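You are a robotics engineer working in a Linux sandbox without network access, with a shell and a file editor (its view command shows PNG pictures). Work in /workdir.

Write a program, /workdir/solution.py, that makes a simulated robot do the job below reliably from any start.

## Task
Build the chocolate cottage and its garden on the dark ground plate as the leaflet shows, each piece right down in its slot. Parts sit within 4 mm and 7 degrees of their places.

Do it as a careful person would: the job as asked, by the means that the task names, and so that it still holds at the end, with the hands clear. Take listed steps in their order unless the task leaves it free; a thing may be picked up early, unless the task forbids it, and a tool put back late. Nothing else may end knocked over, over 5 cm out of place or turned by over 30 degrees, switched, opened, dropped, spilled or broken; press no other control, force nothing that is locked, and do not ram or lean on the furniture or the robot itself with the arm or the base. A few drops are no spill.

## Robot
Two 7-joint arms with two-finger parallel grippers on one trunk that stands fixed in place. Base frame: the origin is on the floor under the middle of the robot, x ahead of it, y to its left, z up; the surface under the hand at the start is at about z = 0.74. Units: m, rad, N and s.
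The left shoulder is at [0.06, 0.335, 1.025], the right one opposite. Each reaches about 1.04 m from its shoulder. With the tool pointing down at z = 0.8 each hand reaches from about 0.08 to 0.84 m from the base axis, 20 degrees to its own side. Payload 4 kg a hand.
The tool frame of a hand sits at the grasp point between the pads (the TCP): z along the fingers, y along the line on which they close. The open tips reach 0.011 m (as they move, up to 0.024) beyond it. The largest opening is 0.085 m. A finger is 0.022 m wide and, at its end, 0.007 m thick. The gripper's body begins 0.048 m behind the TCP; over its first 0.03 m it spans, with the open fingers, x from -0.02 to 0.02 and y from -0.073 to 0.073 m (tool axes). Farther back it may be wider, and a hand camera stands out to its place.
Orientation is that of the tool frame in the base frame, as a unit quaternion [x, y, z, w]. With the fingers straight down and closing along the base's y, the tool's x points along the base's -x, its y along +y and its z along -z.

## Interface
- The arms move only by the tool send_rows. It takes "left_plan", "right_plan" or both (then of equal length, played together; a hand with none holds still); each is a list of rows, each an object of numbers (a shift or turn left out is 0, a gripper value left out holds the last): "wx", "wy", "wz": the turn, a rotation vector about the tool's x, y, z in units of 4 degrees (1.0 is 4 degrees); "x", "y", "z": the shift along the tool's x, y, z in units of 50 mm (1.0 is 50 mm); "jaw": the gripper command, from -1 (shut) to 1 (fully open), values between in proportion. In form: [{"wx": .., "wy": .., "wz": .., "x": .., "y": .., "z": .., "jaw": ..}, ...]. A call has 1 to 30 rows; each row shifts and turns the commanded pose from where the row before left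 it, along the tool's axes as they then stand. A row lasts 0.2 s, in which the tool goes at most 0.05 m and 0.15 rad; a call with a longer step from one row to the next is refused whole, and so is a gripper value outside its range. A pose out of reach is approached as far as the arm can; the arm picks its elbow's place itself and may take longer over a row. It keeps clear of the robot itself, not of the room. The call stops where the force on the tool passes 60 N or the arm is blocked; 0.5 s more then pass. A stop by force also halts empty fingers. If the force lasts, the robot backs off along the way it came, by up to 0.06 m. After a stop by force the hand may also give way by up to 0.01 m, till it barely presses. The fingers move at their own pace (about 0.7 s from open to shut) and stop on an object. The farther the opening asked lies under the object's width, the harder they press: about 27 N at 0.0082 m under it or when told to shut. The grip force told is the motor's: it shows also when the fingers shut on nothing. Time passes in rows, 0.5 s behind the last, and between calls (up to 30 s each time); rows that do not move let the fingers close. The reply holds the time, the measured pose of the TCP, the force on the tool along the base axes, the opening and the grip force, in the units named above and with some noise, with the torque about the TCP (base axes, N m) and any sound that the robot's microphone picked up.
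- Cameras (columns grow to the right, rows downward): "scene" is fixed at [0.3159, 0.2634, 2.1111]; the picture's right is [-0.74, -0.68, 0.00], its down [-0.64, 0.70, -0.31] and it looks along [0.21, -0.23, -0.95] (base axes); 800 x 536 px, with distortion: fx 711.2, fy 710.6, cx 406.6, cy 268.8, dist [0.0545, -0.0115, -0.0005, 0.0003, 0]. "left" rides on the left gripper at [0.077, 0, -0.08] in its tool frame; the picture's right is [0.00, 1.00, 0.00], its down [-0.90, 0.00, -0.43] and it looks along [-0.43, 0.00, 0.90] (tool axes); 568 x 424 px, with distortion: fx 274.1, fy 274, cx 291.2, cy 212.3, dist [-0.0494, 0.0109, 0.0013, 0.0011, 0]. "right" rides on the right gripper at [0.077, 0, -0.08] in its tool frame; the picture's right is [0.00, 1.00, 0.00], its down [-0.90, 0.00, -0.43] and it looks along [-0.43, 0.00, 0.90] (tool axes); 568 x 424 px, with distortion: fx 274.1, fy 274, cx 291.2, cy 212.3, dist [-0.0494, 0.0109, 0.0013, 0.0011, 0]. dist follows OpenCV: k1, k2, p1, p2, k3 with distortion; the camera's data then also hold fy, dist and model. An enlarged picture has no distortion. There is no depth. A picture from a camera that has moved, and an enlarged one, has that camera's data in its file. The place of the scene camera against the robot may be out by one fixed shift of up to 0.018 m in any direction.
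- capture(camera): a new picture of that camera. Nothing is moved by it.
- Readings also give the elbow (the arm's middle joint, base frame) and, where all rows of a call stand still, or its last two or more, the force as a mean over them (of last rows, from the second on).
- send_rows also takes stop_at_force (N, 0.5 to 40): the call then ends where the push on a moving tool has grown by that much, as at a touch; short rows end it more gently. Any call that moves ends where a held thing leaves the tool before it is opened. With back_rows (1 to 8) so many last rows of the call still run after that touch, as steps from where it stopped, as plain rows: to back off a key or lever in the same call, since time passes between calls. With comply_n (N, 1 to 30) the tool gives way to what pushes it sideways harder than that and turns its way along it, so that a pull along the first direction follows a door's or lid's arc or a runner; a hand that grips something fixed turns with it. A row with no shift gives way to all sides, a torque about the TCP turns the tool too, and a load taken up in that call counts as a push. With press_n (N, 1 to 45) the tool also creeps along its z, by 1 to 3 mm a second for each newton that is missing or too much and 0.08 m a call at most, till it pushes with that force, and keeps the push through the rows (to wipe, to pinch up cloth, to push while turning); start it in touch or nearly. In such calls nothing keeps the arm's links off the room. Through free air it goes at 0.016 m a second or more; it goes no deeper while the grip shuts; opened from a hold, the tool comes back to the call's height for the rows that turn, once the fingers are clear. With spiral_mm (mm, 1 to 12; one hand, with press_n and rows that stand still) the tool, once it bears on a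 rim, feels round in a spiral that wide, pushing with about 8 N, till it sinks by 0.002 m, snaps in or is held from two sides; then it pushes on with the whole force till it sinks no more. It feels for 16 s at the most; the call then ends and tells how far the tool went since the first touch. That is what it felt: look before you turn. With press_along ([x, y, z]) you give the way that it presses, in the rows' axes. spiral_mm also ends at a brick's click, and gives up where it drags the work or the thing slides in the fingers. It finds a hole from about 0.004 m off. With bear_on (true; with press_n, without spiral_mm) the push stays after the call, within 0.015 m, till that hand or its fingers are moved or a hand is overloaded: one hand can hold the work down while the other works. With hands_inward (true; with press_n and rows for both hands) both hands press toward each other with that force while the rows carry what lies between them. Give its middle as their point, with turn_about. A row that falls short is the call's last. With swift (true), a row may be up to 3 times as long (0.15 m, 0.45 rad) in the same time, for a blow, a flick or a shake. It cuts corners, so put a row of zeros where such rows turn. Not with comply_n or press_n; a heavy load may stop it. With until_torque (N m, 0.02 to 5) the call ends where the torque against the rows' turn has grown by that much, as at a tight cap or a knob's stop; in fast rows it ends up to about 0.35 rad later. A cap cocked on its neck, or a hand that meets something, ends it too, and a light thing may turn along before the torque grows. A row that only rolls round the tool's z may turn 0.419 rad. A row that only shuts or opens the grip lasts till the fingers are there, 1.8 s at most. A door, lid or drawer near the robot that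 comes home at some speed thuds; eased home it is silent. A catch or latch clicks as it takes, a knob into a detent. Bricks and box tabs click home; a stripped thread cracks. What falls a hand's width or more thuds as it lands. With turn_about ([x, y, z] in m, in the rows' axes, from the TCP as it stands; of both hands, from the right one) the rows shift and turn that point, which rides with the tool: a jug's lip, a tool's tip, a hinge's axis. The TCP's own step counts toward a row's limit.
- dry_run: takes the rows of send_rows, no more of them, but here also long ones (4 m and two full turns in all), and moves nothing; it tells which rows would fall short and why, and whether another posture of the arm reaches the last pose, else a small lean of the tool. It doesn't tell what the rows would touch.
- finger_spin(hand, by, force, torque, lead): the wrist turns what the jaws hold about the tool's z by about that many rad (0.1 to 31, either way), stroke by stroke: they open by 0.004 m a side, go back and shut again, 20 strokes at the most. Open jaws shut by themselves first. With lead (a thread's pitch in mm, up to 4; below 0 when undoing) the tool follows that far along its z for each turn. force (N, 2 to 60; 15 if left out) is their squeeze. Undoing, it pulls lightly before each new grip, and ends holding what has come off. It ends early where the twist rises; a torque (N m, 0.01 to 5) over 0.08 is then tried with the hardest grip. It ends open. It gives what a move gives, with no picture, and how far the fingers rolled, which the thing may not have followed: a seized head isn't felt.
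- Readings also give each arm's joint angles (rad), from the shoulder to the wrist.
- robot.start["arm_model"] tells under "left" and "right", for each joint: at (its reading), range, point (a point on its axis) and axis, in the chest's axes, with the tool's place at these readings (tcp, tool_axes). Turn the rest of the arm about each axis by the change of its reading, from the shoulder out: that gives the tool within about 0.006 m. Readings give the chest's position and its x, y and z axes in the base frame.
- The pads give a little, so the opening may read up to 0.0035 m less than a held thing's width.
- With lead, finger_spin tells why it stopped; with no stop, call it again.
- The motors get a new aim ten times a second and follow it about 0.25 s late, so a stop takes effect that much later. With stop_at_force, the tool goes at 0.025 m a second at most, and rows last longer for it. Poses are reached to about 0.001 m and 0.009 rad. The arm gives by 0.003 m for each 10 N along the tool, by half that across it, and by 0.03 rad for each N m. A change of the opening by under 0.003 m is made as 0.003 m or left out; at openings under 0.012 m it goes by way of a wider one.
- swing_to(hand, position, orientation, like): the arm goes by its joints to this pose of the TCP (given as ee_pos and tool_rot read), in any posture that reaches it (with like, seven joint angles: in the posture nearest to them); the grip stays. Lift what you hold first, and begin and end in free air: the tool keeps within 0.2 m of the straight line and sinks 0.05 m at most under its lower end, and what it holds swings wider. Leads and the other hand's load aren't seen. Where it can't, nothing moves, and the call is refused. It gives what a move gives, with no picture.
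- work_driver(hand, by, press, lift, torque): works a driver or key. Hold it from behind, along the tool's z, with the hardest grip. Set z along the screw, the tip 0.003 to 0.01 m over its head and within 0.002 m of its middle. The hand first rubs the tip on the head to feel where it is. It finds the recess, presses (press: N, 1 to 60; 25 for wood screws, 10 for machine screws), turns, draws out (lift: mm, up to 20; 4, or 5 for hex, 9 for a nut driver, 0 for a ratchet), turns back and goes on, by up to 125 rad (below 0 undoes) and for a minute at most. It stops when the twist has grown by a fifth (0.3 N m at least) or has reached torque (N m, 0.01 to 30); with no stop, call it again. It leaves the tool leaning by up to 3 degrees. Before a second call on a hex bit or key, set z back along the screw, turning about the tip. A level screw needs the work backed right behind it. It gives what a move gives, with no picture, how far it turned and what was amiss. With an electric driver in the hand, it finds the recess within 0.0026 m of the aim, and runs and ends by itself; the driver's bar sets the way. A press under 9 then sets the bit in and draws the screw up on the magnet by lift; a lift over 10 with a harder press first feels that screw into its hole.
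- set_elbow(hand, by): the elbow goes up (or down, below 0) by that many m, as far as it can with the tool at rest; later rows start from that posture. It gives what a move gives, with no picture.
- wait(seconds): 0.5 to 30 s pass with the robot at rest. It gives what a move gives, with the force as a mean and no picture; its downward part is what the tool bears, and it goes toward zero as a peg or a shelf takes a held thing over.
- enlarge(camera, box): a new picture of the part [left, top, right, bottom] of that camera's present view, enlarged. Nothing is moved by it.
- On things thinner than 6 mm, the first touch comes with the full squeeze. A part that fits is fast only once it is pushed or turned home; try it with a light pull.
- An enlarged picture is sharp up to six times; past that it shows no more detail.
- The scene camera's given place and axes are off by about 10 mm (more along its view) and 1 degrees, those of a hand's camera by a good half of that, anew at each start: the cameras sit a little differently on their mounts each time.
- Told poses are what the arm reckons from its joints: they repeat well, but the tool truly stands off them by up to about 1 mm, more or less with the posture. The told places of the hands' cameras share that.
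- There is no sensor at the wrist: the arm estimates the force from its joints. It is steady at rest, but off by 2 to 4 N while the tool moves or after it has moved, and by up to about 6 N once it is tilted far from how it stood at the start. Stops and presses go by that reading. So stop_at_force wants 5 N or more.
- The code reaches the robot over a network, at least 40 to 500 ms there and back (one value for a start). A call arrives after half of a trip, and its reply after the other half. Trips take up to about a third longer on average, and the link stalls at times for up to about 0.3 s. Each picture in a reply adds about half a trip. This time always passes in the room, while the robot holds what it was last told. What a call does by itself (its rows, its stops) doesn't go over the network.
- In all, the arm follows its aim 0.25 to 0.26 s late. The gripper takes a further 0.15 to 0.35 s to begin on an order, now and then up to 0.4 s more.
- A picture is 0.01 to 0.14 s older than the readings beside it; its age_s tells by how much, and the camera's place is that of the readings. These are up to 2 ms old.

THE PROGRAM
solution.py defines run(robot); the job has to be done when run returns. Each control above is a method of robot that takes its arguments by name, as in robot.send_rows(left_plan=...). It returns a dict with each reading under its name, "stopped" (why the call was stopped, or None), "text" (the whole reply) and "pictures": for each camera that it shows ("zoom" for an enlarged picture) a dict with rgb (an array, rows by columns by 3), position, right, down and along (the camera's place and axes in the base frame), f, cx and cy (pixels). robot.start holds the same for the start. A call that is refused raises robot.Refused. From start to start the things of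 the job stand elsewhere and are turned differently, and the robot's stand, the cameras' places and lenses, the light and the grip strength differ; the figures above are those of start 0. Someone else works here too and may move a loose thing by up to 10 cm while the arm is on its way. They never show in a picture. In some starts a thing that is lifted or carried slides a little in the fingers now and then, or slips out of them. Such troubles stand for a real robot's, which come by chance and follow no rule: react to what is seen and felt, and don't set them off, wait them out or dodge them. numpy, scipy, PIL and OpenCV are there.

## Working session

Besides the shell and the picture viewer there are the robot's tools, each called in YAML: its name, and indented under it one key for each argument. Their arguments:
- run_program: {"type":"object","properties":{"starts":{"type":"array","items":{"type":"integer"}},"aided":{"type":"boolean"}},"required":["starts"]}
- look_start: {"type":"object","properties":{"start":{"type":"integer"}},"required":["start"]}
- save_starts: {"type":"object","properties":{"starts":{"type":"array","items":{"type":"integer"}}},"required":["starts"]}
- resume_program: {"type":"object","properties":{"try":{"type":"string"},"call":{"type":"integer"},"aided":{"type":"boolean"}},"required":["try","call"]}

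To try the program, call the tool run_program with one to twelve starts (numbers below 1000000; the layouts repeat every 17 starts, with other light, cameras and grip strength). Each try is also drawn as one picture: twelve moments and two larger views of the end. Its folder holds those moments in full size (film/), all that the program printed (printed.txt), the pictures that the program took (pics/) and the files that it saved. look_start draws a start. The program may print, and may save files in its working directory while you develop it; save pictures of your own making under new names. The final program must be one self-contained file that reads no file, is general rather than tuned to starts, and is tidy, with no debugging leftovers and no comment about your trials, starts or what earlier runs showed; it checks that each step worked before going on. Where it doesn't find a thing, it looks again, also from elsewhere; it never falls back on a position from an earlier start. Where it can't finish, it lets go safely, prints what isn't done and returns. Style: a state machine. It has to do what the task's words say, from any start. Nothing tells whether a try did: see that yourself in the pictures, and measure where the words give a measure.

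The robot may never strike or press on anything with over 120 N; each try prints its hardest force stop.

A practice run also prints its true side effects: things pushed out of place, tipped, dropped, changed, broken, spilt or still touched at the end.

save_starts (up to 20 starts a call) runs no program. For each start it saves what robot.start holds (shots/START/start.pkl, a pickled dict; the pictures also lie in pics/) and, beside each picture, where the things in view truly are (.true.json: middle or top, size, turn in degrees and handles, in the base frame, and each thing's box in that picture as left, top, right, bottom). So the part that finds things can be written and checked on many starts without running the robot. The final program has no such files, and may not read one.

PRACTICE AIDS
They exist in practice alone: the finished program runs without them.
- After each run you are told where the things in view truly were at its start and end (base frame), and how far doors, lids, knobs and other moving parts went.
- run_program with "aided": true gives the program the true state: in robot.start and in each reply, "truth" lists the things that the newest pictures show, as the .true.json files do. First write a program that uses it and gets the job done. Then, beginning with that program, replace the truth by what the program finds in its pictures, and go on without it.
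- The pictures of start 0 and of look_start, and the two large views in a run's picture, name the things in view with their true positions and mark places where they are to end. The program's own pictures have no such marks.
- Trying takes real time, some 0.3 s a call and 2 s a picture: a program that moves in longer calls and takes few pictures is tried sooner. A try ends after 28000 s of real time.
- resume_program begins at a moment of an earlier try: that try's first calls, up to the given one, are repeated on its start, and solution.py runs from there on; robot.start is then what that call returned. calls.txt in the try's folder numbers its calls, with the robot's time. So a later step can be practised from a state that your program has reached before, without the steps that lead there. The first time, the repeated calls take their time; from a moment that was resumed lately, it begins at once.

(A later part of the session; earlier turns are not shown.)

```bash
cd /workdir; cat src/c_arm.py src/d_vision.py src/d_vision2.py
```

```text
# ---------------------------------------------------------------- the arms' kinematics

class Kinematics:
    """One arm, from the model in the start reading."""

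    def __init__(self, hand, start):
        model = start["arm_model"][hand]
        chest = pose(np.array(start["chest axes"]).T, start["chest position"])
        self.side = SIDE[hand]
        self.at, self.limits = np.array(model["at"]), np.array(model["range"])
        self.points, self.axes = apply(chest, np.array(model["point"])), unit(np.array(model["axis"]) @ chest[:3, :3].T)
        self.tool = chest @ pose(Rotation.from_matrix(np.array(model["tool_axes"]).T).as_matrix(), model["tcp"])
        self.shoulder = self.points[1]
        self.span = np.linalg.norm(np.diff(self.points[[1, 3, 5]], axis=0), axis=1).sum()
        self.cross = np.array([np.cross(np.eye(3), a) for a in self.axes])
        self.shunned = []
        self.resting = self.postures([pose(np.diag([-1.0, 1, -1]), (0.4, 0.4 * self.side, 1.02))])[0][1][0]

    def forward(self, q):
        """Tool poses, joint points and joint axes for a batch of postures."""
        q = np.atleast_2d(q) - self.at
        rot, offset = np.tile(np.eye(3), (len(q), 1, 1)), np.zeros((len(q), 3))
        points, axes = [], []
        for K, point, axis, angle in zip(self.cross, self.points, self.axes, q.T[:, :, None, None]):
            points.append(rot @ point + offset)
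            axes.append(rot @ axis)
            rot = rot @ (np.eye(3) + np.sin(angle) * K + (1 - np.cos(angle)) * (K @ K))
            offset = points[-1] - rot @ point
        tools = np.tile(np.eye(4), (len(q), 1, 1))
        tools[:, :3, :3], tools[:, :3, 3] = rot @ self.tool[:3, :3], rot @ self.tool[:3, 3] + offset
        return tools, np.stack(points, 1), np.stack(axes, 1)

    def spare_reach(self, tools):
        """By how much the wrist stays inside the arm's span at these tool poses."""
        wrists = tools[..., :3, 3] - WRIST_BACK * tools[..., :3, 2]
        return self.span - np.linalg.norm(wrists - self.shoulder, axis=-1)

    def solve(self, target, seeds, rounds=30):
        """The postures, one from each seed that gets there, with the tool at the target."""
        q = np.array(np.atleast_2d(seeds), float)
        for _ in range(rounds):
            tools, points, axes = self.forward(q)
            error = np.c_[target[:3, 3] - tools[:, :3, 3],
                          0.3 * Rotation.from_matrix(target[:3, :3] @ tools[:, :3, :3].transpose(0, 2, 1)).as_rotvec()]
            there = np.linalg.norm(error, axis=1) < 0.5 * MM
            if there.all():
                break
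            J = np.concatenate([np.cross(axes, tools[:, None, :3, 3] - points), 0.3 * axes], axis=2)
            step = (J @ np.linalg.solve(J.transpose(0, 2, 1) @ J + 1e-4 * np.eye(6), error[:, :, None]))[..., 0]
            q += step / np.maximum(1, np.abs(step).max(1, keepdims=True) / 0.5)
        return q[there]

    def strain(self, q):
        """How awkward each posture is; infinite at a joint's end, with the wrist flipped or with the elbow low."""
        q = np.atleast_2d(q)
        room = np.minimum(q - self.limits[:, 0], self.limits[:, 1] - q)
        elbow = self.forward(q)[1][:, 3] - self.shoulder
        cost = (np.maximum(0.6 - room, 0) ** 2).sum(1) * 4 + np.maximum(0.55 - q[:, 5], 0) ** 2 * 12
        cost += 4 * np.maximum(0.04 - self.side * elbow[:, 1], 0) + 3 * np.maximum(0.2 - elbow[:, 2], 0)
        cost += sum(1.2 * (np.abs(q - shunned).max(1) < 0.25) for shunned in self.shunned)
        return np.where((room.min(1) > 0.13) & (q[:, 5] > 0.15) & (elbow[:, 2] > 0.02), cost, np.inf)

    def postures(self, path):
        """Postures at the path's first pose from which the arm can follow it, the easiest first, with their strain."""
        seeds = [(out, 0.7, swivel, 1.3, roll, 1.1, wrist) for out, swivel in ((0.3, 0), (0, -0.6), (-0.3, -1.2))
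                 for roll in (-0.6, 1.2) for wrist in (-2, 0, 2)]
        found = []
        starts = (self.solve(path[0], seeds) + np.pi) % (2 * np.pi) - np.pi
        starts = starts[np.unique(np.round(starts / 0.15), axis=0, return_index=True)[1]] if len(starts) else starts
        for q in starts[np.argsort(self.strain(starts))][:6] if len(starts) else ():
            track = [q]
            for target in path[1:]:
                track += list(self.solve(target, track[-1]))
            strain = self.strain(np.array(track)).max()
            if len(track) == len(path) and np.isfinite(strain):
                found.append((strain, np.array(track)))
        return sorted(found, key=lambda entry: entry[0])

    def rest(self, wrist):
        """The posture in which the arm is out of the way, with this angle of its last joint."""
        return np.r_[self.resting[:6], np.clip(wrist, -2.4, 2.4)]

    def bones(self, q):
        """Points along the arm from the shoulder to the wrist, for a batch of postures."""
        joints = self.forward(q)[1][:, [1, 3, 5]]
        return np.vstack([(joints[:, :2] * (1 - share) + joints[:, 1:] * share).reshape(-1, 3) for share in np.linspace(0, 1, 8)])

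    def limbs(self, q):
        """Upper arm, forearm and wrist as things."""
        tools, points, _ = self.forward(q)
        joints = list(points[0, [1, 3, 5]]) + [apply(tools[0], -0.24 * Z)]
        return [Thing(limb_shape(round(np.linalg.norm(b - a) / MM, -1)), pose(aimed(b - a, X + Y + Z), a))
                for a, b in zip(joints, joints[1:])]


# ---------------------------------------------------------------- fitting models to the edges in pictures

TONES = np.array([(3, 0, 1 / 3), (-3, -3, 1 / 3), (0, 3, 1 / 3)])     # from log colour to two hues and the brightness
DARKNESS = 12                                                         # added to colours before their log is taken


class Sight:
    """A pinhole camera on its mount at a station of the tool, with the things that it may show."""

    def __init__(self, f, centre, size, station, mount, things):
        self.f, self.centre, self.size = float(f), np.array(centre, float), np.array(size)
        self.station, self.mount, self.things = station, mount, things

    @property
    def pose(self):
        return self.station.local @ self.mount.local

    def project(self, points):
        local = apply(inv(self.pose), points)
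        return self.f * local[..., :2] / np.maximum(local[..., 2:], 1e-3) + self.centre, local[..., 2]

    def rays(self, pixels):
        flat = (np.atleast_2d(pixels) - self.centre) / self.f
        return unit(np.c_[flat, np.ones(len(flat))]) @ self.pose[:3, :3].T

    def shows(self, pixels, margin=3):
        return ((pixels >= margin) & (pixels < self.size - 1 - margin)).all(-1)


class View(Sight):
    """A sight with its picture, freed of distortion."""

    def __init__(self, picture, station, mount, things):
        self.rgb = np.asarray(picture["rgb"], np.float32)[..., :3]
        super().__init__(picture["f"], (picture["cx"], picture["cy"]), self.rgb.shape[1::-1], station, mount, things)
        if picture.get("dist") is not None:
            lens = np.array([[self.f, 0, self.centre[0]], [0, picture["fy"], self.centre[1]], [0, 0, 1]])
            plain = lens.copy()
            plain[1, 1] = self.f
            self.rgb = cv2.undistort(self.rgb, lens, np.asarray(picture["dist"], float), None, plain)

    def sample(self, pixels):
        pixels = pixels.astype(np.float32)
        return cv2.remap(self.rgb, pixels[..., 0], pixels[..., 1], cv2.INTER_LINEAR, borderMode=cv2.BORDER_REPLICATE)


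def outline_points(sight, thing, spacing=7):
    """Points along the thing's outlines and creases that face the camera, with their directions in the picture."""
    T = thing.pose
    a, b, n1, n2 = thing.shape.edges.transpose(1, 0, 2)
    to_eye = apply(inv(T), sight.pose[:3, 3]) - a
    front1, front2 = (n1 * to_eye).sum(1) > 0, (n2 * to_eye).sum(1) > 0
    chosen = (front1 != front2) | (front1 & ((n1 * n2).sum(1) < 0.6))
    a, b = apply(T, a[chosen]), apply(T, b[chosen])
    (pa, da), (pb, db) = sight.project(a), sight.project(b)
    length = np.where(np.minimum(da, db) > 0.02, np.linalg.norm(pb - pa, axis=1), 0)
    counts = np.where(length > 2.5, np.clip(length // spacing, 1, 150), 0).astype(int)
    edge = np.repeat(np.arange(len(a)), counts)
    share = (np.arange(len(edge)) - np.repeat(np.cumsum(counts) - counts, counts) + 0.5) / counts[edge]
    points, along = a[edge] + (b - a)[edge] * share[:, None], unit(pb - pa)[edge]
    inside = sight.shows(sight.project(points)[0], 4)
    return points[inside], along[inside]


class Trace:
    """The edges of some things that a sight should show, and what its picture shows across each of them."""

    def __init__(self, sight, traced):
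        self.sight, self.traced, eye = sight, traced, sight.pose[:3, 3]
        outlines = [outline_points(sight, thing) for thing in traced]
        points, along = (np.vstack(v) for v in zip(*outlines))
        owner = np.repeat(np.arange(len(traced)), [len(p) for p, _ in outlines])
        pixels, across = sight.project(points)[0], along[:, ::-1] * [-1, 1]
        rays = sight.rays(np.vstack([pixels + aside * across for aside in (0, -0.9, 0.9, -3.2, 3.2)]))
        things = traced + [thing for thing in sight.things if thing not in traced]
        depth, colour, normal = [np.split(v, 5) for v in cast(things, eye, rays)]
        seen = depth[0] > np.linalg.norm(points - eye, axis=1) - 0.25 * MM
        contrast = np.log((PALETTE[colour[2]] + DARKNESS) / (PALETTE[colour[1]] + DARKNESS)) @ TONES
        jump = np.abs(np.minimum(depth[1], 9) - np.minimum(depth[2], 9)) > 6 * MM
        plain = contrast.any(1) & (colour[1] == colour[3]) & (colour[2] == colour[4])
        keep = seen & (contrast.any(1) | jump | ((normal[1] * normal[2]).sum(1) < 0.6))
        self.points, self.owner, self.pixels, self.along, self.across, self.contrast, self.plain = (
            v[keep] for v in (points, owner, pixels, along, across, contrast, plain))
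        self.per_mm = sight.f * MM / sight.project(self.points)[1]
        self.noise = np.hypot(0.5, 0.12 * self.per_mm)

    def rates(self, frames):
        """By how many pixels each edge moves across itself for a change of each frame."""
        sight = self.sight
        aside = ((self.pixels - sight.centre) * self.across).sum(1) / sight.f
        pull = (np.c_[self.across, -aside] * (self.per_mm / MM)[:, None]) @ sight.pose[:3, :3].T
        columns = []
        for frame in frames:
            riding = np.array([frame in thing.chain for thing in self.traced], float)[self.owner]
            T = (sight.pose if frame is sight.mount else frame.pose) @ frame.pivot
            rates = np.c_[pull @ T[:3, :3], np.cross(self.points - T[:3, 3], pull) @ T[:3, :3]]
            columns.append(rates * (riding - (frame in (sight.station, sight.mount)))[:, None])
        return np.hstack(columns)

    def scan(self, reach):
        """Strength (0 to 1, at peaks only) and exact offset of the picture's edges across each model edge."""
        steps = np.arange(-reach - 3, reach + 4)
        ray = self.pixels[:, None] + steps[None, :, None] * self.across[:, None]
        profile = np.mean([self.sight.sample(ray + k * self.along[:, None]) for k in (-2, -1, 0, 1, 2)], axis=0)
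        smooth, gradient = gaussian_filter1d(profile, 1.0, axis=1) + DARKNESS, gaussian_filter1d(profile, 1.0, axis=1, order=1)
        slope, level = (gradient / smooth) @ TONES, smooth.mean(2)
        hue_step, light_step = np.linalg.norm(self.contrast[:, :2], axis=1, keepdims=True), self.contrast[:, 2:]
        hue = (slope[..., :2] * unit(self.contrast[:, None, :2])).sum(2)
        light = np.where(np.abs(light_step) > 0.7, slope[..., 2] * np.sign(light_step), np.abs(slope[..., 2]))
        trust = hue_step / (hue_step + np.abs(light_step) + 0.15)       # shadows change the light, but not the hue
        rise = trust * hue + (1 - trust) * np.where(trust > 0.7, np.minimum(light, 3 * hue), light)
        faint = np.maximum(0.06 * (trust * hue_step + (1 - trust) * np.abs(light_step)), 0.012 + 2.5 / level)
        before, here, after = (np.linalg.norm(gradient[:, k:k - 6], axis=2) for k in (2, 3, 4))
        peak = (here >= before) & (here > after) & (rise[:, 3:-3] > 0) & self.sight.shows(ray[:, 3:-3], 1)
        strength = np.where(peak, (rise ** 2 / (rise ** 2 + faint ** 2))[:, 3:-3], 0)
        fine = np.where(peak, (before - after) / np.minimum(2 * (before - 2 * here + after), -1e-6), 0)
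        return strength * np.where(self.plain, 1, 0.5)[:, None], steps[3:-3] + fine


def trace_all(views, traced):
    return [trace for trace in (Trace(view, traced) for view in views) if len(trace.points)]


def best_step(rates, strength, now, spread):
    """Cross-entropy search for the change that lays the most model edges on edges of the pictures."""
    rng = np.random.default_rng(0)
    some = rng.permutation(len(rates))[:600]
    rates, strength = rates[some], strength[some]
    rows, reach = np.arange(len(rates)), strength.shape[1] // 2
    best, centre, root = np.zeros(len(now)), np.zeros(len(now)), np.diag(1.3 * spread)
    offsets = np.arange(2 * reach + 1)
    for _ in range(6):
        blur = max(1.2, 0.22 * np.median(np.linalg.norm(rates @ root, axis=1)))
        kernel = np.exp(-0.5 * (np.subtract.outer(offsets, offsets) / blur) ** 2)
        table = np.zeros((len(rates), 2 * reach + 3), np.float32)
        for k in offsets:
            table[:, k + 1] = (strength * kernel[k]).max(1)
        tries = np.vstack([best, centre + rng.standard_normal((1200, len(now))) @ root.T])
        cells = np.clip(np.rint(tries @ rates.T).astype(int) + reach + 1, 0, 2 * reach + 2)
        score = table[rows, cells].mean(1) - 0.002 * (((tries + now) / spread) ** 2).sum(1)
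        elite = tries[np.argsort(-score)[:50]]
        best, centre = elite[0], elite[:15].mean(0)
        root = np.linalg.cholesky(np.cov(elite.T) + np.diag((0.02 * spread) ** 2))
    return best


def fit(views, frames, traced, searches=1, rounds=2):
    """Changes the freed frames till the traced things lie on the pictures' edges: by wide searches, then finely."""
    spread = np.concatenate([frame.spread for frame in frames])
    for wide in [True] * searches + [False] * rounds:
        traces = trace_all(views, traced)
        if not traces:
            return
        rates, noise = np.vstack([t.rates(frames) for t in traces]), np.concatenate([t.noise for t in traces])
        reach = int(np.clip(3 * np.percentile(np.linalg.norm(rates * spread, axis=1), 90), 8, 80)) if wide else 8
        strength, offset = (np.vstack(v) for v in zip(*[t.scan(reach) for t in traces]))
        now = np.concatenate([frame.change for frame in frames])
        step = best_step(rates, strength, now, spread) if wide else np.zeros(len(now))
        for slack in (5, 3.5, 2.5, 2, 1.5, 1.5):
            miss = offset - (rates @ step)[:, None]
            belief = strength * np.exp(-0.5 * (miss / (slack * noise)[:, None]) ** 2)
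            pick = np.arange(len(rates)), belief.argmax(1)
            weighted = rates.T * (belief[pick] / (3 * noise) ** 2)
            step = np.linalg.solve(weighted @ rates + np.diag(spread ** -2.0), weighted @ offset[pick] - now / spread ** 2)
        for frame, change in zip(frames, step.reshape(-1, 6)):
            frame.change = frame.change + change


def agreement(views, traced):
    """The share of the things' plain colour edges that the pictures show, and how many there should be."""
    hits = []
    for trace in trace_all(views, traced):
        strength, offset = trace.scan(5)
        close = np.abs(offset) < (1.2 + 0.35 * trace.per_mm)[:, None]
        hits += list(((strength * close).max(1) > 0.3)[trace.plain])
    return (float(np.mean(hits)) if hits else 0.0), len(hits)


def support(views, traced):
    """The agreement, which counts for less where few edges show."""
    share, count = agreement(views, traced)
    return share * min(count / 20, 1)


def refind(views, thing, doubts):
    """Fits a freed thing under ever wider doubts (price, spread, turn about y); gives the price of the one borne out."""
    verdicts, base = [], thing.base
    for price, spread, degrees in doubts:
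        if not verdicts or max(verdict[0] for verdict in verdicts) < 0.93 - price:
            thing.base, thing.change = base @ thing.pivot @ turn(Y, degrees) @ inv(thing.pivot), np.zeros(6)
            fit(views, [thing.allow(spread)], [thing], searches=1 + (price > 0.1) + (price > 0.2))
            share = support(views, [thing])
            if not verdicts or share > 0.5 + price:
                verdicts.append((share - price, price, thing.base, thing.change, thing.spread))
    _, price, thing.base, thing.change, thing.spread = max(verdicts, key=lambda verdict: verdict[0])
    return price


def exposure(sight, things):
    """The share of the things' edges that nothing else hides."""
    bare = Sight(sight.f, sight.centre, sight.size, sight.station, sight.mount, [])
    return len(Trace(sight, things).points) / max(len(Trace(bare, things).points), 1)


def information(sight, thing):
    """How much a sight would tell about the freed thing's pose."""
    trace = Trace(sight, [thing])
    rates = trace.rates([thing])
    weight = np.clip(np.linalg.norm(trace.contrast, axis=1), 0.05, np.where(trace.plain, 1, 0.3))
    return (rates.T * weight / (3 * trace.noise) ** 2) @ rates


# ---------------------------------------------------------------- finding things by their colours

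BENCH = np.array([(0.42, -0.72), (1.06, 0.72)])
SHADES = [COLOUR_ID[name] for name in ("dark", "milk", "black", "slot")]


def tones(rgb):
    """Two hues and the brightness, on log scales."""
    rgb = np.log(np.concatenate([rgb, rgb.mean(-1, keepdims=True)], axis=-1) + 4)
    return np.stack([rgb[..., 0] - rgb[..., 1], rgb[..., 2] - rgb[..., 1], rgb[..., 3]], axis=-1)


def unlikeness(seen, colour):
    """How unlike a colour of the palette these tones are; shade and paleness count for little."""
    known = tones(PALETTE[colour])
    off, strength, way = seen - known, np.hypot(*known[:2]), unit(known[:2] + 1e-6)
    grain = 0.015 + 0.01 * np.exp(np.log(PALETTE[0, 0]) - seen[..., 2])
    along, across = grain + 0.22 * strength, grain + 0.06 * strength
    light = off[..., 2] / np.where(off[..., 2] < 0, 0.5, 0.28)
    return ((off[..., :2] @ way / along) ** 2 + (off[..., :2] @ (way[::-1] * (1, -1)) / across) ** 2 + light ** 2
            + 2 * np.log(along * across / 0.025 ** 2))


@lru_cache(maxsize=4)
def colour_classes(view):
    """For each pixel the nearest colour of the palette, judged against the bright grey of the table."""
    seen = tones(cv2.GaussianBlur(view.rgb, (0, 0), 0.9))
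    bright = seen[seen[..., 2] > np.percentile(seen[..., 2], 97) - 0.5]
    grey = bright[np.argsort(np.hypot(*bright[:, :2].T))[:len(bright) // 2]]
    seen += tones(PALETTE[0]) - np.median(grey, axis=0)
    colours = np.array([colour for name, colour in COLOUR_ID.items() if name not in ("robot", "slot")])
    return colours[np.argmin([unlikeness(seen, colour) for colour in colours], axis=0)]


def draw(sight, things, shrink=1):
    """The things' colours as the sight would show them, -1 elsewhere."""
    canvas = np.full(tuple(-(-sight.size[::-1] // shrink)), -1, np.int16)
    to_camera, patches = inv(sight.pose), []
    for thing in things:
        T = thing.pose
        for s in thing.shape.bulk:
            local = apply(to_camera @ T, s.points)
            if local[:, 2].min() > 0.01:
                pixels = (sight.f * local[:, :2] / local[:, 2:] + sight.centre) / shrink
                patches.append((apply(T, s.points)[:, 2].max(), s.colour, np.clip(pixels, -4000, 4000)))
    for _, colour, pixels in sorted(patches, key=lambda patch: patch[0]):
        cv2.fillConvexPoly(canvas, cv2.convexHull(np.rint(pixels * 4).astype(np.int32)), colour, cv2.LINE_8, 2)
    return canvas


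def on_level(sight, pixel, z):
    eye, ray = sight.pose[:3, 3], sight.rays(np.array(pixel, float))[0]
    return eye + ray * (z - eye[2]) / min(ray[2], -0.05)


def blobs(view, shape):
    """The picture's colour classes, the pixels that known things may account for, and blobs of the shape's colours."""
    colours = [s.colour for s in sorted(shape.bulk, key=lambda s: -np.prod(s.high - s.low))]
    colours = colours[:1] + [c for c in colours if c != COLOUR_ID["cream"]]
    classes, shades = colour_classes(view), SHADES * (COLOUR_ID["dark"] in colours)
    classes = np.where(np.isin(classes, shades), COLOUR_ID["dark"], classes)
    known = np.isin(draw(view, view.things), colours + shades + [COLOUR_ID["black"], COLOUR_ID["robot"]])
    known = cv2.dilate(known.astype(np.uint8), np.ones((5, 5), np.uint8)) > 0
    wanted = cv2.morphologyEx((np.isin(classes, colours) & ~known).astype(np.uint8), cv2.MORPH_OPEN, np.ones((2, 2), np.uint8))
    _, labels, stats, _ = cv2.connectedComponentsWithStats(wanted)
    hulls = [cv2.convexHull(cv2.findNonZero((labels == k).astype(np.uint8))) for k in np.argsort(-stats[1:, 4])[:25] + 1]
    return classes, known, [cv2.fillConvexPoly(np.zeros(labels.shape, np.uint8), hull, 1) > 0 for hull in hulls]


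def guesses(view, kind, rests, ground):
    """For each blob that the kind may be, the poses that cover it best; the likeliest blob first."""
    shape, found = kind.shape, []
    classes, known, areas = blobs(view, shape)
    shrink = 2 if shape.radius > 0.06 else 1
    classes, shown = classes[::shrink, ::shrink], ~known[::shrink, ::shrink]

    def centre(mask, z):
        moments = cv2.moments(mask.astype(np.uint8))
        return on_level(view, np.array([moments["m10"], moments["m01"]]) / max(moments["m00"], 1) * shrink, z)

    for area in (area[::shrink, ::shrink] & shown for area in areas):
        spot, covers = centre(area, ground(None)), []
        if area.sum() < 12 or (spot[:2] < BENCH[0]).any() or (spot[:2] > BENCH[1]).any():
            continue
        for rest in rests:
            upright = rest % 180 == 0
            for heading in np.arange(0, 360 / (kind.turns if upright else 1 + kind.alike_upside_down), 15):
                T = turn(Z, heading) @ turn(X, rest)
                T = raised(T, ground(spot) - apply(T, shape.corners)[:, 2].min())
                middle = apply(T, shape.middle)
                target = centre(area, middle[2])
                T = shift(target - middle) @ T
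                cover = (draw(view, [Thing(shape, T)], shrink) >= 0) & shown
                if not 0.25 < area.sum() / max(cover.sum(), 1) < 3:
                    break
                T = shift(target - centre(cover, middle[2])) @ T
                drawn = draw(view, [Thing(shape, T)], shrink)
                cover = (drawn >= 0) & shown
                covers.append((((cover & area).sum() + (cover & (drawn == classes)).sum()) / 2 / (cover | area).sum(), T))
        covers.sort(key=lambda entry: -entry[0])
        if covers and covers[0][0] > 0.35:
            found.append((covers[0][0], [T for share, T in covers[:6] if share > covers[0][0] - 0.12]))
    return [poses for _, poses in sorted(found, key=lambda entry: -entry[0])]
```

```bash
cd /workdir; cat src/d_vision3.py src/e_rig.py
```

```text
# ---------------------------------------------------------------- finding a fallen piece, however it lies

STRANGE = 17        # the unlikeness above which a pixel is taken to show something else altogether


class Evidence:
    """How much each pixel of a view speaks for a colour, against the one that the known things would show there."""

    def __init__(self, view, colours):
        self.f, self.centre, self.to_camera = view.f / 2, (view.centre - 0.5) / 2, inv(view.pose)
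        self.size = view.size // 2
        seen = tones(cv2.resize(view.rgb[:2 * self.size[1], :2 * self.size[0]], self.size, interpolation=cv2.INTER_AREA))
        rays = view.rays(np.indices(self.size[::-1])[::-1].reshape(2, -1).T * 2 + 0.5)
        depth, expected, _ = (v.reshape(seen.shape[:2] + v.shape[1:]) for v in cast(view.things, view.pose[:3, 3], rays))
        self.depth = (depth.ravel() * (rays @ view.pose[:3, 2])).astype(np.float32)
        plain = ~np.isin(expected, [COLOUR_ID["black"], COLOUR_ID["robot"]])
        seen = seen - np.median((seen - tones(PALETTE)[expected])[plain if plain.any() else ~plain], axis=0)
        usual = np.full(expected.shape, STRANGE)
        for colour in np.unique(expected):
            near = cv2.dilate((expected == colour).astype(np.uint8), np.ones((3, 3), np.uint8)) > 0
            usual[near] = np.minimum(usual[near], unlikeness(seen[near], colour))
        self.gains = np.zeros((len(PALETTE), usual.size), np.float32)
        for colour in colours:
            self.gains[colour] = np.tanh((usual - unlikeness(seen, colour)) / 4).ravel()

    def at(self, local, colours):
        """The gain at points in the camera's frame, and whether the view shows them at all."""
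        depth = np.maximum(local[..., 2], 0.01)
        u, v = (np.rint(self.f * local[..., k] / depth + self.centre[k]).astype(int) for k in (0, 1))
        inside = (u >= 0) & (u < self.size[0]) & (v >= 0) & (v < self.size[1])
        cells = np.where(inside, v * self.size[0] + u, 0)
        shown = inside & (depth < self.depth[cells] + 2 * MM)
        return self.gains[colours, cells] * shown, shown

    def score(self, poses, points, normals, colours):
        """For each pose of the speckle, the gain summed over the area that it would cover."""
        poses = (self.to_camera @ poses).astype(np.float32)
        local = swept(points.astype(np.float32), poses)
        facing = np.maximum(-(unit(poses[:, :3, 3])[:, None] @ poses[:, :3, :3])[:, 0] @ normals.T, 0)
        return (self.at(local, colours)[0] * facing).mean(1)


def jolted(poses, pivot, sizes, rng):
    """The poses, each shifted and turned about its pivot at random."""
    rots = Rotation.from_rotvec(rng.normal(0, sizes[1], (len(poses), 3))).as_matrix()
    out = poses.copy()
    out[:, :3, :3] = rots @ poses[:, :3, :3]
    out[:, :3, 3] += apply(poses, pivot) - apply(out, pivot) + rng.normal(0, sizes[0], (len(poses), 3))
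    return out


def likely_poses(views, kind, low, high):
    """Distinct poses in this box of space at which the kind explains the views' odd colours, the best first."""
    shape, rng = kind.shape, np.random.default_rng(0)
    points, normals, colours = shape.speckle
    evidence = [Evidence(view, np.unique(colours)) for view in views]

    def score(poses, count):
        sunk = np.clip((low[2] - swept(shape.corners[::3], poses)[..., 2].min(1)) / (20 * MM) - 0.1, 0, 1)
        return sum(e.score(poses, points[:count], normals[:count], colours[:count]) for e in evidence) / len(views) - 0.2 * sunk

    def improve(poses, sizes, count):
        for size in sizes:
            tries = np.concatenate([poses[:, None], jolted(np.repeat(poses, 23, axis=0), shape.middle, (
                size * shape.radius * 0.5, size), rng).reshape(-1, 23, 4, 4)], axis=1)
            scores = score(tries.reshape(-1, 4, 4), count).reshape(len(poses), -1)
            poses = tries[np.arange(len(poses)), scores.argmax(1)]
        kept, cloud = [], swept(points[:60], poses)
        for k in np.argsort(-scores.max(1)):
            alike = swept(points[:60], poses[k] @ kind.symmetries)
            if all(np.linalg.norm(alike - cloud[j], axis=2).mean(1).min() > 0.15 * shape.radius for j in kept):
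                kept.append(k)
        return poses[kept]

    spots = rng.uniform(low, high, (300000, 3))
    anchors = rng.integers(len(points), size=len(spots))
    gains, shown = np.sum([e.at(apply(e.to_camera, spots), colours[anchors]) for e in evidence], axis=0)
    chosen = np.repeat(np.argsort(-gains / (shown + 1.5))[:1500], 8)
    poses = np.tile(np.eye(4), (len(chosen), 1, 1))
    lying = Rotation.from_euler("xz", np.c_[rng.choice(kind.rests + (-90,), len(poses)), rng.uniform(0, 360, len(poses))], True)
    poses[:, :3, :3] = np.where(rng.random((len(poses), 1, 1)) < 0.4, lying.as_matrix(), Rotation.random(len(poses), rng).as_matrix())
    poses[:, :3, 3] = spots[chosen] - np.einsum("kij,kj->ki", poses[:, :3, :3], points[anchors[chosen]])
    poses = improve(poses[np.argsort(-score(poses, 80))[:80]], np.geomspace(0.3, 0.1, 8), 120)[:6]
    flips = [shift(shape.middle) @ turn(axis, degrees) @ shift(-shape.middle) for axis in (X, Y, Z) for degrees in (90, 180, 270)]
    poses = improve(np.array([T @ flip for T in poses for flip in [np.eye(4)] + flips]), np.geomspace(0.2, 0.06, 8), 200)[:12]
    poses = improve(poses, np.geomspace(0.1, 0.015, 16), 500)
    return list(zip(score(poses, 500), poses))


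# ---------------------------------------------------------------- the robot

# Doubts about a held piece's known place, in the tool's axes: once it was seen there, as gripped, and after slides.
SLIPS = [(0, (0.3, 0.2, 0.3, 0.25, 0.3, 0.25), 0), (0.07, (1.3, 0.6, 1.3, 0.6, 1.3, 0.6), 0), (0.14, (3, 0.8, 3, 1, 5, 1), 0),
         *((0.21, (8, 1, 8, 2, 14, 2), degrees) for degrees in (0, 25, -25, 50, -50))]
FAINT_GRIP, GENTLE_GRIP = 0.35, 1.1     # N: a soft piece is felt at all, and is held well enough


class Setback(Exception):
    """A step did not work out."""


class Refusal(Setback):
    """The robot refused a call."""


def camera_pose(picture):
    axes = np.c_[picture["right"], picture["down"], picture["along"]]
    return pose(Rotation.from_matrix(axes).as_matrix(), picture["position"])


class Rig:
    """The robot with its latest readings."""

    def __init__(self, robot):
        self.robot, self.reading = robot, robot.start

    def call(self, control, **arguments):
        try:
            reply = getattr(self.robot, control)(**arguments)
        except self.robot.Refused as refusal:
            raise Refusal(f"{control} was refused: {refusal}")
        if "left_ee_pos" in reply:
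            self.reading = reply
        return reply


class Arm:
    """One arm with its hand, its camera and what it holds."""

    def __init__(self, rig, hand):
        self.rig, self.hand, self.side = rig, hand, SIDE[hand]
        self.model = Kinematics(hand, rig.reading)
        first = rig.reading["pictures"][hand]
        self.lens = first["f"], np.array([first["cx"], first["cy"]]), np.array(first["rgb"].shape[1::-1])
        self.nominal = inv(pose(self.model.tool[:3, :3], self.read("ee_pos"))) @ camera_pose(first)
        self.mount, self.station = Frame(self.nominal), Frame(self.tool)
        self.load, self.width, self.slips, self.asked = None, 0, SLIPS, FULL_OPENING
        self.way_out = None

    def read(self, name):
        return np.array(self.rig.reading[f"{self.hand}_{name}"], float)

    @property
    def tool(self):
        return pose(Rotation.from_quat(self.read("tool_rot")).as_matrix(), self.read("ee_pos"))

    @property
    def opening(self):
        return float(self.read("opening"))

    @property
    def joints(self):
        return self.read("joint angles")

    @property
    def body(self):
        """The hand, the limbs and the load as things."""
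        return [Thing(hand_at(self.opening), self.tool)] + self.model.limbs(self.joints) + [self.load] * bool(self.load)

    @property
    def outline(self):
        """Points of the hand and its load, in the tool's frame."""
        hand = hand_at(self.opening)
        load = [apply(self.load.local, self.load.shape.skin[::2])] if self.load else []
        return np.vstack([hand.corners, hand.skin[::4]] + load)

    def forearm_at(self, tool):
        """About where the forearm and the wrist would be with the tool at a pose near this one."""
        return [Thing(limb.shape, tool @ inv(self.tool) @ limb.pose) for limb in self.model.limbs(self.joints)[1:]]

    def stand_at(self, tool):
        self.station = Frame(tool)
        if self.load:
            self.load.parent = self.station

    def told(self, tool):
        """The pose to ask for, so that the tool comes to this one as the last fit has it."""
        return self.tool @ inv(self.station.local) @ tool

    def move(self, control, **arguments):
        """Gives the reason if the robot stopped short."""
        stopped = self.rig.call(control, **arguments)["stopped"]
        self.stand_at(self.tool)
        if self.load and not self.load.kind.soft and not self.holds(self.load.kind):
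            raise Setback(f"the {self.load.kind.name} slipped out of the {self.hand} hand")
        return stopped

    def follow(self, poses, **options):
        rows = []
        for A, B in zip([self.tool] + poses, poses):
            step = untwist(inv(A) @ B) / np.repeat([0.05, 4 * DEG], 3)
            rows.append(dict(zip(("x", "y", "z", "wx", "wy", "wz"), map(float, step))))
        for first in range(0, len(rows), 30):
            stopped = self.move("send_rows", **{self.hand + "_plan": rows[first:first + 30]}, **options)
            if stopped:
                return stopped
        return None

    def go(self, *targets, pace=0.03, **options):
        """Goes straight through the targets, where nothing should be in the way."""
        legs = [line(A, B, pace) for A, B in zip((self.tool,) + targets, targets) if not np.allclose(A, B)]
        stopped = self.follow(sum(legs, []), **options)
        if stopped:
            raise Setback(f"the {self.hand} arm was stopped: {stopped}")

    def settle(self, target, within=0.7 * MM, tries=2):
        for _ in range(tries):
            distance, angle = gap(self.tool, target)
            if distance > within or angle > 0.6 * DEG:
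                self.go(blend(self.tool, target, 0.8), pace=4 * MM)

    def withdraw(self):
        """Leaves a narrow place by its way out: an empty hand steps back by so much, then it rises to such a height."""
        if self.way_out:
            back, top = self.way_out
            self.way_out = 0, top
            off = self.tool @ shift(-Z * (0 if self.load else back))
            rise = max(top - off[2, 3], 0)
            self.go(off, raised(off, min(rise, 0.02)), pace=6 * MM)
            if rise > 0.02:
                self.go(raised(off, rise))
            self.way_out = None

    def swing(self, target, posture):
        stopped = self.move("swing_to", hand=self.hand, position=target[:3, 3].tolist(), like=posture.tolist(),
                            orientation=Rotation.from_matrix(target[:3, :3]).as_quat().tolist())
        if stopped:
            raise Setback(f"the {self.hand} arm was stopped: {stopped}")

    def set_jaws(self, opening):
        opening = float(np.clip(opening, 0, FULL_OPENING))
        if opening != self.asked:
            self.asked = opening
            self.move("send_rows", **{self.hand + "_plan": [{"jaw": 2 * opening / FULL_OPENING - 1}]})

    def pressure(self):
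        """The grip force, as the mean of a few readings."""
        return np.mean([self.rig.call("wait", seconds=0.5)[f"{self.hand}_gripper_force"] for _ in range(3)])

    def holds(self, kind):
        return self.pressure() > FAINT_GRIP if kind.soft else self.opening > self.asked + 0.6 * MM

    def grip(self, piece, way):
        for count, squeeze in enumerate(piece.kind.squeezes):
            if count:
                self.set_jaws(way.width + 2 * RELEASE_GAP)
            self.set_jaws(way.width - squeeze * MM)
            if piece.kind.soft and self.pressure() > GENTLE_GRIP:
                break
        if not self.holds(piece.kind) or self.opening > way.width + 2.5 * MM:
            found = self.opening
            self.set_jaws(way.width + 2 * PICK_GAP)
            raise Setback(f"the jaws closed to {found / MM:.1f} mm on the {piece.kind.name}")
        piece.put(self.station.pose @ inv(way.grip), self.station)
        self.load, self.width, self.slips = piece, way.width, SLIPS[1:]
        self.note_grip()

    def note_grip(self):
        """Takes the load's present place as the one from which it may slide, and turn about the pads."""
        self.load.free(np.zeros(6), inv(self.load.local) @ shift(Z * (tip_reach(self.width) - 8 * MM)))

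    def let_go(self, gap_):
        self.load = None
        self.set_jaws(self.width + 2 * gap_)

    def sight(self, tool, things, zoom=1):
        """What the camera would see with the tool at this pose."""
        return Sight(*(zoom * v for v in self.lens), Frame(tool), self.mount, things)

    def view(self, things, around=None):
        """A new picture; given points, it is enlarged as far as it still shows them."""
        sight = self.sight(self.tool, things)
        pixels = np.clip(sight.project(around)[0], 0, sight.size) if around is not None else np.array([(0, 0), sight.size])
        half = sight.size / 2 * max(0.18, (np.ptp(pixels, axis=0) / sight.size).max())
        if half[0] > 0.43 * sight.size[0]:
            picture = self.rig.call("capture", camera=self.hand)["pictures"][self.hand]
        else:
            middle = np.clip((pixels.min(0) + pixels.max(0)) / 2, half, sight.size - half)
            box_ = np.r_[middle - half, middle + half].round().tolist()
            picture = self.rig.call("enlarge", camera=self.hand, box=box_)["pictures"]["zoom"]
        self.stand_at(camera_pose(picture) @ inv(self.nominal))
        return View(picture, self.station, self.mount, things)
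```

```bash
cd /workdir; cat src/f_plan.py src/g_route.py
```

```text
# ---------------------------------------------------------------- planning grips

PICK_GAP, RELEASE_GAP = 6 * MM, 3.5 * MM       # between each open jaw and the part
LEAST_ROOM, AMPLE_ROOM = 1.2 * MM, 6 * MM      # between the hand and other things
ACROSS = 0.17                                  # farther than this past the middle, a hand is on the other arm's side


@dataclass
class Grips:
    """Poses of the tool in a part's frame, with the part's width between the jaws and a cost for each."""
    tools: np.ndarray
    widths: np.ndarray
    costs: np.ndarray


def pinch_grips(kind, axis, width, across, along):
    """Every way to lay the pads on one pair of faces: from all sides, and from shallow to deep."""
    plane = pose(np.c_[X, Z, -Y], (0, 0, kind.shape.middle[2])) if axis is Z else pose(np.c_[np.cross(axis, Z), axis, Z])
    u, v = (np.linspace(a, b, round((b - a) / 1.5) + 1) * MM for a, b in (across, along))
    patch = np.array(list(product(u, [0], v)))
    patch = patch[kind.shape.distance(apply(plane, patch + Y * (width / 2 - 1.2) * MM), MM) <= 0.01 * MM]
    centre = apply(inv(plane), kind.shape.middle)
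    enough = min(0.3 * len(patch), 110) if len(u) > 1 else min(0.9 * len(patch), 9)
    found = []
    for degrees in range(0, 360, 15):
        facing = turn(Y, degrees)
        x, _, z = apply(inv(facing), patch).T
        grid = np.array(list(product(np.arange(x.min() - 8 * MM, x.max() + 9 * MM, (4 if len(u) > 1 else 2) * MM),
                                     np.arange(z.min() + 2 * MM, z.max() + 20 * MM, 1.5 * MM))))
        aside, depth = np.abs(x - grid[:, :1]), grid[:, 1:] - z
        under = (aside < 11 * MM) & (depth > 0)
        hold = np.clip(np.minimum(11 * MM - aside, depth) / (3 * MM), 0, 1).sum(1) / enough
        deepest = np.where(aside < 13 * MM, depth, 0).max(1)
        for (gx, gz), share, inside in zip(*(v[(hold > 0.22) & (deepest < 26 * MM)] for v in (grid, hold, under))):
            lever = np.linalg.norm((patch[inside].mean(0) - centre) * ((40, 0, 40) if kind.soft else (8, 0, 2.4)))
            cost = 3 * max(1 - share, 0) ** 2 + lever + 0.5 * (kind.pinches[0][0] is not axis)
            tool = plane @ facing @ shift((gx, 0, gz - tip_reach(width * MM)))
            found += [(tool, width * MM, cost), (tool @ turn(Z, 180), width * MM, cost)]
    return found


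@lru_cache(maxsize=None)
def grips_of(kind):
    return Grips(*map(np.array, zip(*[grip for pinch in kind.pinches for grip in pinch_grips(kind, *pinch)])))


@dataclass
class Way:
    """How a hand visits a part: it hovers above it, and when empty it comes and goes by way of a step back."""
    part: np.ndarray
    grip: np.ndarray
    width: float
    back: float
    rise: float
    posture: np.ndarray

    def tool(self, kind, part):
        """The tool's pose for the part as it now stands."""
        return kind.nearest(part, self.part) @ self.grip


class Visit:
    """What it costs one arm to take a part at a pose, or leave it there, for each grip; worked out as needed."""

    def __init__(self, arm, kind, grips, part, things, gap_, rise, least):
        self.model, self.kind, self.grips, self.things = arm.model, kind, grips, things
        self.gap, self.rise, self.least = gap_, rise, least
        self.parts, self.ways = part @ kind.symmetries, {}
        self.tools = tools = self.parts[None] @ grips.tools[:, None]
        spare = np.minimum(self.model.spare_reach(tools), self.model.spare_reach(raised(tools, rise)))
        along = tools[..., :3, 2]
        outward = unit((part[:3, 3] - self.model.shoulder) * (1, 1, 0))
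        costs = 0.35 * (np.arccos(np.clip(-along[..., 2], -1, 1)) / (45 * DEG)) ** 2 + 1.5 * np.maximum(-tools[..., 2, 0], 0)
        costs += 2 * np.maximum(1 - spare / 0.06, 0) ** 2 + np.maximum(-along @ outward, 0)
        costs += 0.3 * np.maximum(self.model.side * along[..., 1], 0) + 0.1 * (1 - tools[..., :3, 0] @ outward)
        costs += 5 * max(-self.model.side * part[1, 3] - ACROSS, 0)
        self.costs = np.where((spare > 0.008 + 3 * least) & (along[..., 2] < 0.05), costs, np.inf)
        self.best = self.costs.min(1)

    def way(self, g):
        return self.ways.get((g, self.costs[g].argmin()))

    def refine(self, g):
        """Tests the most promising turn of the part for grip g, and rules out all that would fail likewise."""
        s = self.costs[g].argmin()
        if self.way(g) or not np.isfinite(self.costs[g, s]):
            return
        tool, width = self.tools[g, s], self.grips.widths[g]
        room, back, failures = self._room(tool, width)
        tracks = [] if failures else self.model.postures([raised(tool, self.rise), raised(tool, self.rise / 2), tool])
        if tracks:
            self.ways[g, s] = Way(self.parts[s], self.grips.tools[g], width, back, self.rise, tracks[0][1][0])
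            extra = 1.6 * (1 - room / AMPLE_ROOM) ** 2 + tracks[0][0] + 3 * back
            self.costs[g] += [extra if k == s else 0 if (g, k) in self.ways else min(extra, 0.6) for k in range(len(self.parts))]
        else:
            self.costs[g, s] = np.inf
            rest = np.isfinite(self.costs) & (self.grips.widths == width)[:, None]
            failures = failures or [lambda tools: np.abs(tools - tool).max((1, 2)) < 0.01]
            self.costs[rest] += np.where(np.all([fails(self.tools[rest]) for fails in failures], axis=0), np.inf, 0)
        self.best = self.costs.min(1)

    def _room(self, tool, width):
        """The hand's room and its step back; or else tests for the tool poses that fail as this one does."""
        wide, room = width + 2 * self.gap, AMPLE_ROOM
        for opening, heights in ((wide, (0,)), (width, (0, 8, 20, 40))):
            spare, fails = self._sweep(tool, opening, [(0, h * MM) for h in heights], self.things, self.least)
            room = min(room, spare)
            if room <= self.least:
                return room, 0, [fails]
        exits, everything = [], self.things + [Thing(self.kind.shape, self.parts[0])]
        for back in (0, 0.035):
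            moves = [(back * k / 3, 0) for k in (1, 2, 3) if back] + [(back, h * MM) for h in (8, 16, 26, 40, 70)]
            least = self.least if back else max(self.least, min(room - MM, 2.5 * MM))
            spare, fails = self._sweep(tool, wide, moves, everything, least)
            if spare > least:
                return min(room, spare + 2.5 * MM), back, []
            exits.append(fails)
        return room, 0, exits

    @staticmethod
    def _sweep(tool, opening, moves, things, least):
        def moved(tools, back, height):
            return raised(tools @ shift(-back * Z), height)

        points = hand_at(opening).skin
        cloud = swept(points, [moved(tool, *move) for move in moves])
        room = distances(cloud.reshape(-1, 3), things, AMPLE_ROOM).reshape(len(moves), -1)
        worst = room.min(1).argmin()
        hitting = np.argsort(room[worst])[:(room[worst] <= least).sum() or 1]
        witnesses = points[hitting[::len(hitting) // 3 + 1]]
        return room.min(), lambda tools: clearance(witnesses, moved(tools, *moves[worst]), things, AMPLE_ROOM) <= least


def serves(visits, g):
    """Whether grip g, once tested, serves each of the visits."""
    for visit in visits:
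        visit.refine(g)
        if not visit.way(g):
            return False
    return True


def cheapest_grip(costs, visits, patience=600):
    """The grip that serves all the visits at about the least cost, with that cost."""
    tested = []
    for count in range(patience):
        totals = costs + sum(visit.best for visit in visits)
        g = totals.argmin()
        if not np.isfinite(totals[g]) or (tested and min(tested)[0] < totals[g] + 0.02 * len(tested) + count / 300):
            break
        if serves(visits, g):
            tested.append((costs[g] + sum(visit.best[g] for visit in visits), g))
    return min(tested, default=(np.inf, None))


PASS_BACK = 0.07        # how far from its grip a hand waits in a hand-over


def hands_fit(kind, grips, widths, least=4 * MM):
    """Whether each hand can come and go, open, while the other one holds the part."""
    for hand, other in OTHER.items():
        path = [grips[hand] @ shift(-Z * back * MM) for back in (0, 12, 25, 45)]
        wide = hand_at(widths[hand] + 2 * PICK_GAP).skin
        if (clearance(wide, path, [Thing(hand_at(widths[other]), grips[other])], 6 * MM).min() < least
                or clearance(wide, path, [Thing(kind.shape, np.eye(4))], 3 * MM).min() < least / 2):
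            return False
    return True


@dataclass
class Meeting:
    """The part's pose in a hand-over, and for each arm its postures while it waits and while it grips."""
    part: np.ndarray
    postures: dict


def meeting(grips, widths, arms, floor):
    """Where both hands, with these grips on the part, are at ease above the floor."""
    left, right = grips["left"], grips["right"]
    apart = unit(left[:3, 2] - right[:3, 2])
    between = pose(aimed(apart, left[:3, 2] + right[:3, 2] + 0.01 * left[:3, 0]), (left[:3, 3] + right[:3, 3]) / 2)
    for height, ahead, dip in product((0.07, 0.13), (0.56, 0.5), (60, 30, 90, 0, 120, -30, 180)):
        part = pose(aimed(-Y, spin(Y * dip * DEG) @ X), (ahead, 0, floor + height)) @ inv(between)
        postures = {}
        for hand, arm in arms.items():
            path = [part @ grips[hand] @ shift(-PASS_BACK * Z), part @ grips[hand]]
            if arm.model.spare_reach(path[1]) > 0.04 and swept(hand_at(widths[hand]).corners, path)[..., 2].min() > floor:
                postures.update({hand: track for strain, track in arm.model.postures(path)[:1] if strain < 1.2})
        if len(postures) == 2:
            return Meeting(part, postures)
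    return None


def cheapest_pass(arms, giver, given, give_visits, taking, floor, patience=500):
    """The cheapest way to hand the part over so that the other hand can make its visit: cost, both grips, meeting."""
    taken, taker = taking.grips, OTHER[giver]

    def costs():
        return given.costs + sum(visit.best for visit in give_visits), taken.costs + taking.best

    rows, columns = (np.nonzero(np.isfinite(v))[0] for v in costs())
    rows, columns = (np.random.default_rng(0).permutation(v)[:1500] for v in (rows, columns))
    pairs = 1 + given.tools[rows, :3, 2] @ taken.tools[columns, :3, 2].T
    pairs = np.where(pairs < 1.55, 0.8 * np.maximum(pairs - 0.7, 0), np.inf)
    for depth, apart in ((15, 30), (-10, 48), (-60, 95)):
        here, there = (apply(T, Z * depth * MM) for T in (given.tools[rows], taken.tools[columns]))
        pairs[cdist(here, there) < apart * MM] = np.inf
    for _ in range(patience if pairs.size else 0):
        giving, taking_costs = costs()
        totals = pairs + giving[rows, None] + taking_costs[columns]
        i, j = np.unravel_index(totals.argmin(), totals.shape)
        g, t = rows[i], columns[j]
        if not np.isfinite(totals[i, j]):
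            break
        tested = all(visit.way(g) for visit in give_visits) and taking.way(t)
        if not (serves(give_visits, g) and serves([taking], t) and tested):
            continue
        grips, widths = {giver: given.tools[g], taker: taken.tools[t]}, {giver: given.widths[g], taker: taken.widths[t]}
        place = hands_fit(taking.kind, grips, widths) and meeting(grips, widths, arms, floor)
        if place:
            return totals[i, j], g, t, place
        alike = [np.abs(T - T[k]).max((1, 2)) < 3.5 * MM for T, k in ((given.tools[rows], i), (taken.tools[columns], j))]
        pairs[np.ix_(*alike)] = np.inf
    return np.inf, None, None, None


# ---------------------------------------------------------------- ways through the air

class Router:
    """Ways for one arm that keep clear of the things and the other arm; swings keep above a floor as well."""

    LEDGES = ((0, 0), (0, 0.05), (0.05, 0.05), (0.02, 0.13), (0.11, 0.11))      # higher, and nearer to the shoulder

    def __init__(self, arm, other, things, floor):
        self.model, self.outline, self.floor = arm.model, arm.outline, floor
        self.other = other.body
        self.things = things + self.other

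    def line_is_clear(self, A, B):
        room = clearance(self.outline, [A] + line(A, B, 0.015, 0.08), self.things, 12 * MM)
        return room.min() > min(room[0], room[-1], 11 * MM) - MM

    def arms_are_apart(self, postures, tools, least=0.02):
        return (distances(self.model.bones(postures), self.other, 0.08).min() > 0.07
                and clearance(self.outline, tools, self.other, 0.03).min() > least)

    def swing_is_clear(self, a, b):
        postures = np.linspace(a, b, 3 + int(np.abs(b - a).max() / 0.07))
        tools = self.model.forward(postures)[0]
        places, cloud = tools[:, :3, 3], swept(self.outline, tools)
        sinks = min(places[0, 2], places[-1, 2]) - places[:, 2].min()
        strays = cdist(places, np.linspace(places[0], places[-1], 20)).min(1).max()
        bulges = cloud[..., 0].max() - max(cloud[[0, -1], :, 0].max(), 0.8)
        return (sinks < 0.04 and strays < 0.17 and bulges < 0.025 and cloud[..., 2].min() > self.floor - 0.008
                and cloud[..., 0].min() > 0.17 and self.arms_are_apart(postures, tools))

    def ledges(self, tool, posture):
        """Poses, with postures, in a straight line from this one, at which a swing may begin or end."""
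        lack = max(self.floor - apply(tool, self.outline)[:, 2].min(), 0)
        homeward, found = unit((self.model.shoulder - tool[:3, 3]) * (1, 1, 0)), []
        for higher, nearer in self.LEDGES:
            ledge = shift(Z * (lack + higher) + homeward * nearer) @ tool
            if not lack + higher + nearer:
                found.append((tool, posture))
            elif self.model.spare_reach(ledge) > 0.012 and self.line_is_clear(tool, ledge):
                found += [(ledge, q) for q in self.model.solve(ledge, posture)]
        return found

    def route(self, tool, posture, goal, last, detour=False):
        """Legs of (pose, posture to swing to or None for a straight line); None where there is no way."""
        if np.abs(last - posture).max() < 0.35 and self.line_is_clear(tool, goal):
            return [(goal, None)]
        pairs = sorted(product(self.ledges(tool, posture), self.ledges(goal, last)),
                       key=lambda pair: gap(tool, pair[0][0])[0] + gap(goal, pair[1][0])[0])
        for by_rest in (True,) if detour else (False, True):
            for (out, a), (back, b) in pairs:
                stops = [a] + [self.model.rest((a[6] + b[6]) / 2)] * by_rest + [b]
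                if all(self.swing_is_clear(*ends) for ends in zip(stops, stops[1:])):
                    swings = [(self.model.forward(q)[0][0], q) for q in stops[1:-1]] + [(back, b)]
                    return [(out, None)] * (out is not tool) + swings + [(goal, None)] * (back is not goal)
        return None


def lookout(arm, focus, distance, elevation, azimuth, roll=0):
    """The tool pose from which the camera looks at the focus; the azimuth counts from the robot to the arm's side."""
    toward = turn(Z, -arm.side * azimuth) @ turn(Y, elevation) @ shift(-distance * X) @ pose(np.c_[Y, Z, X])
    return shift(focus) @ toward @ turn(Z, roll) @ inv(arm.mount.local)
```

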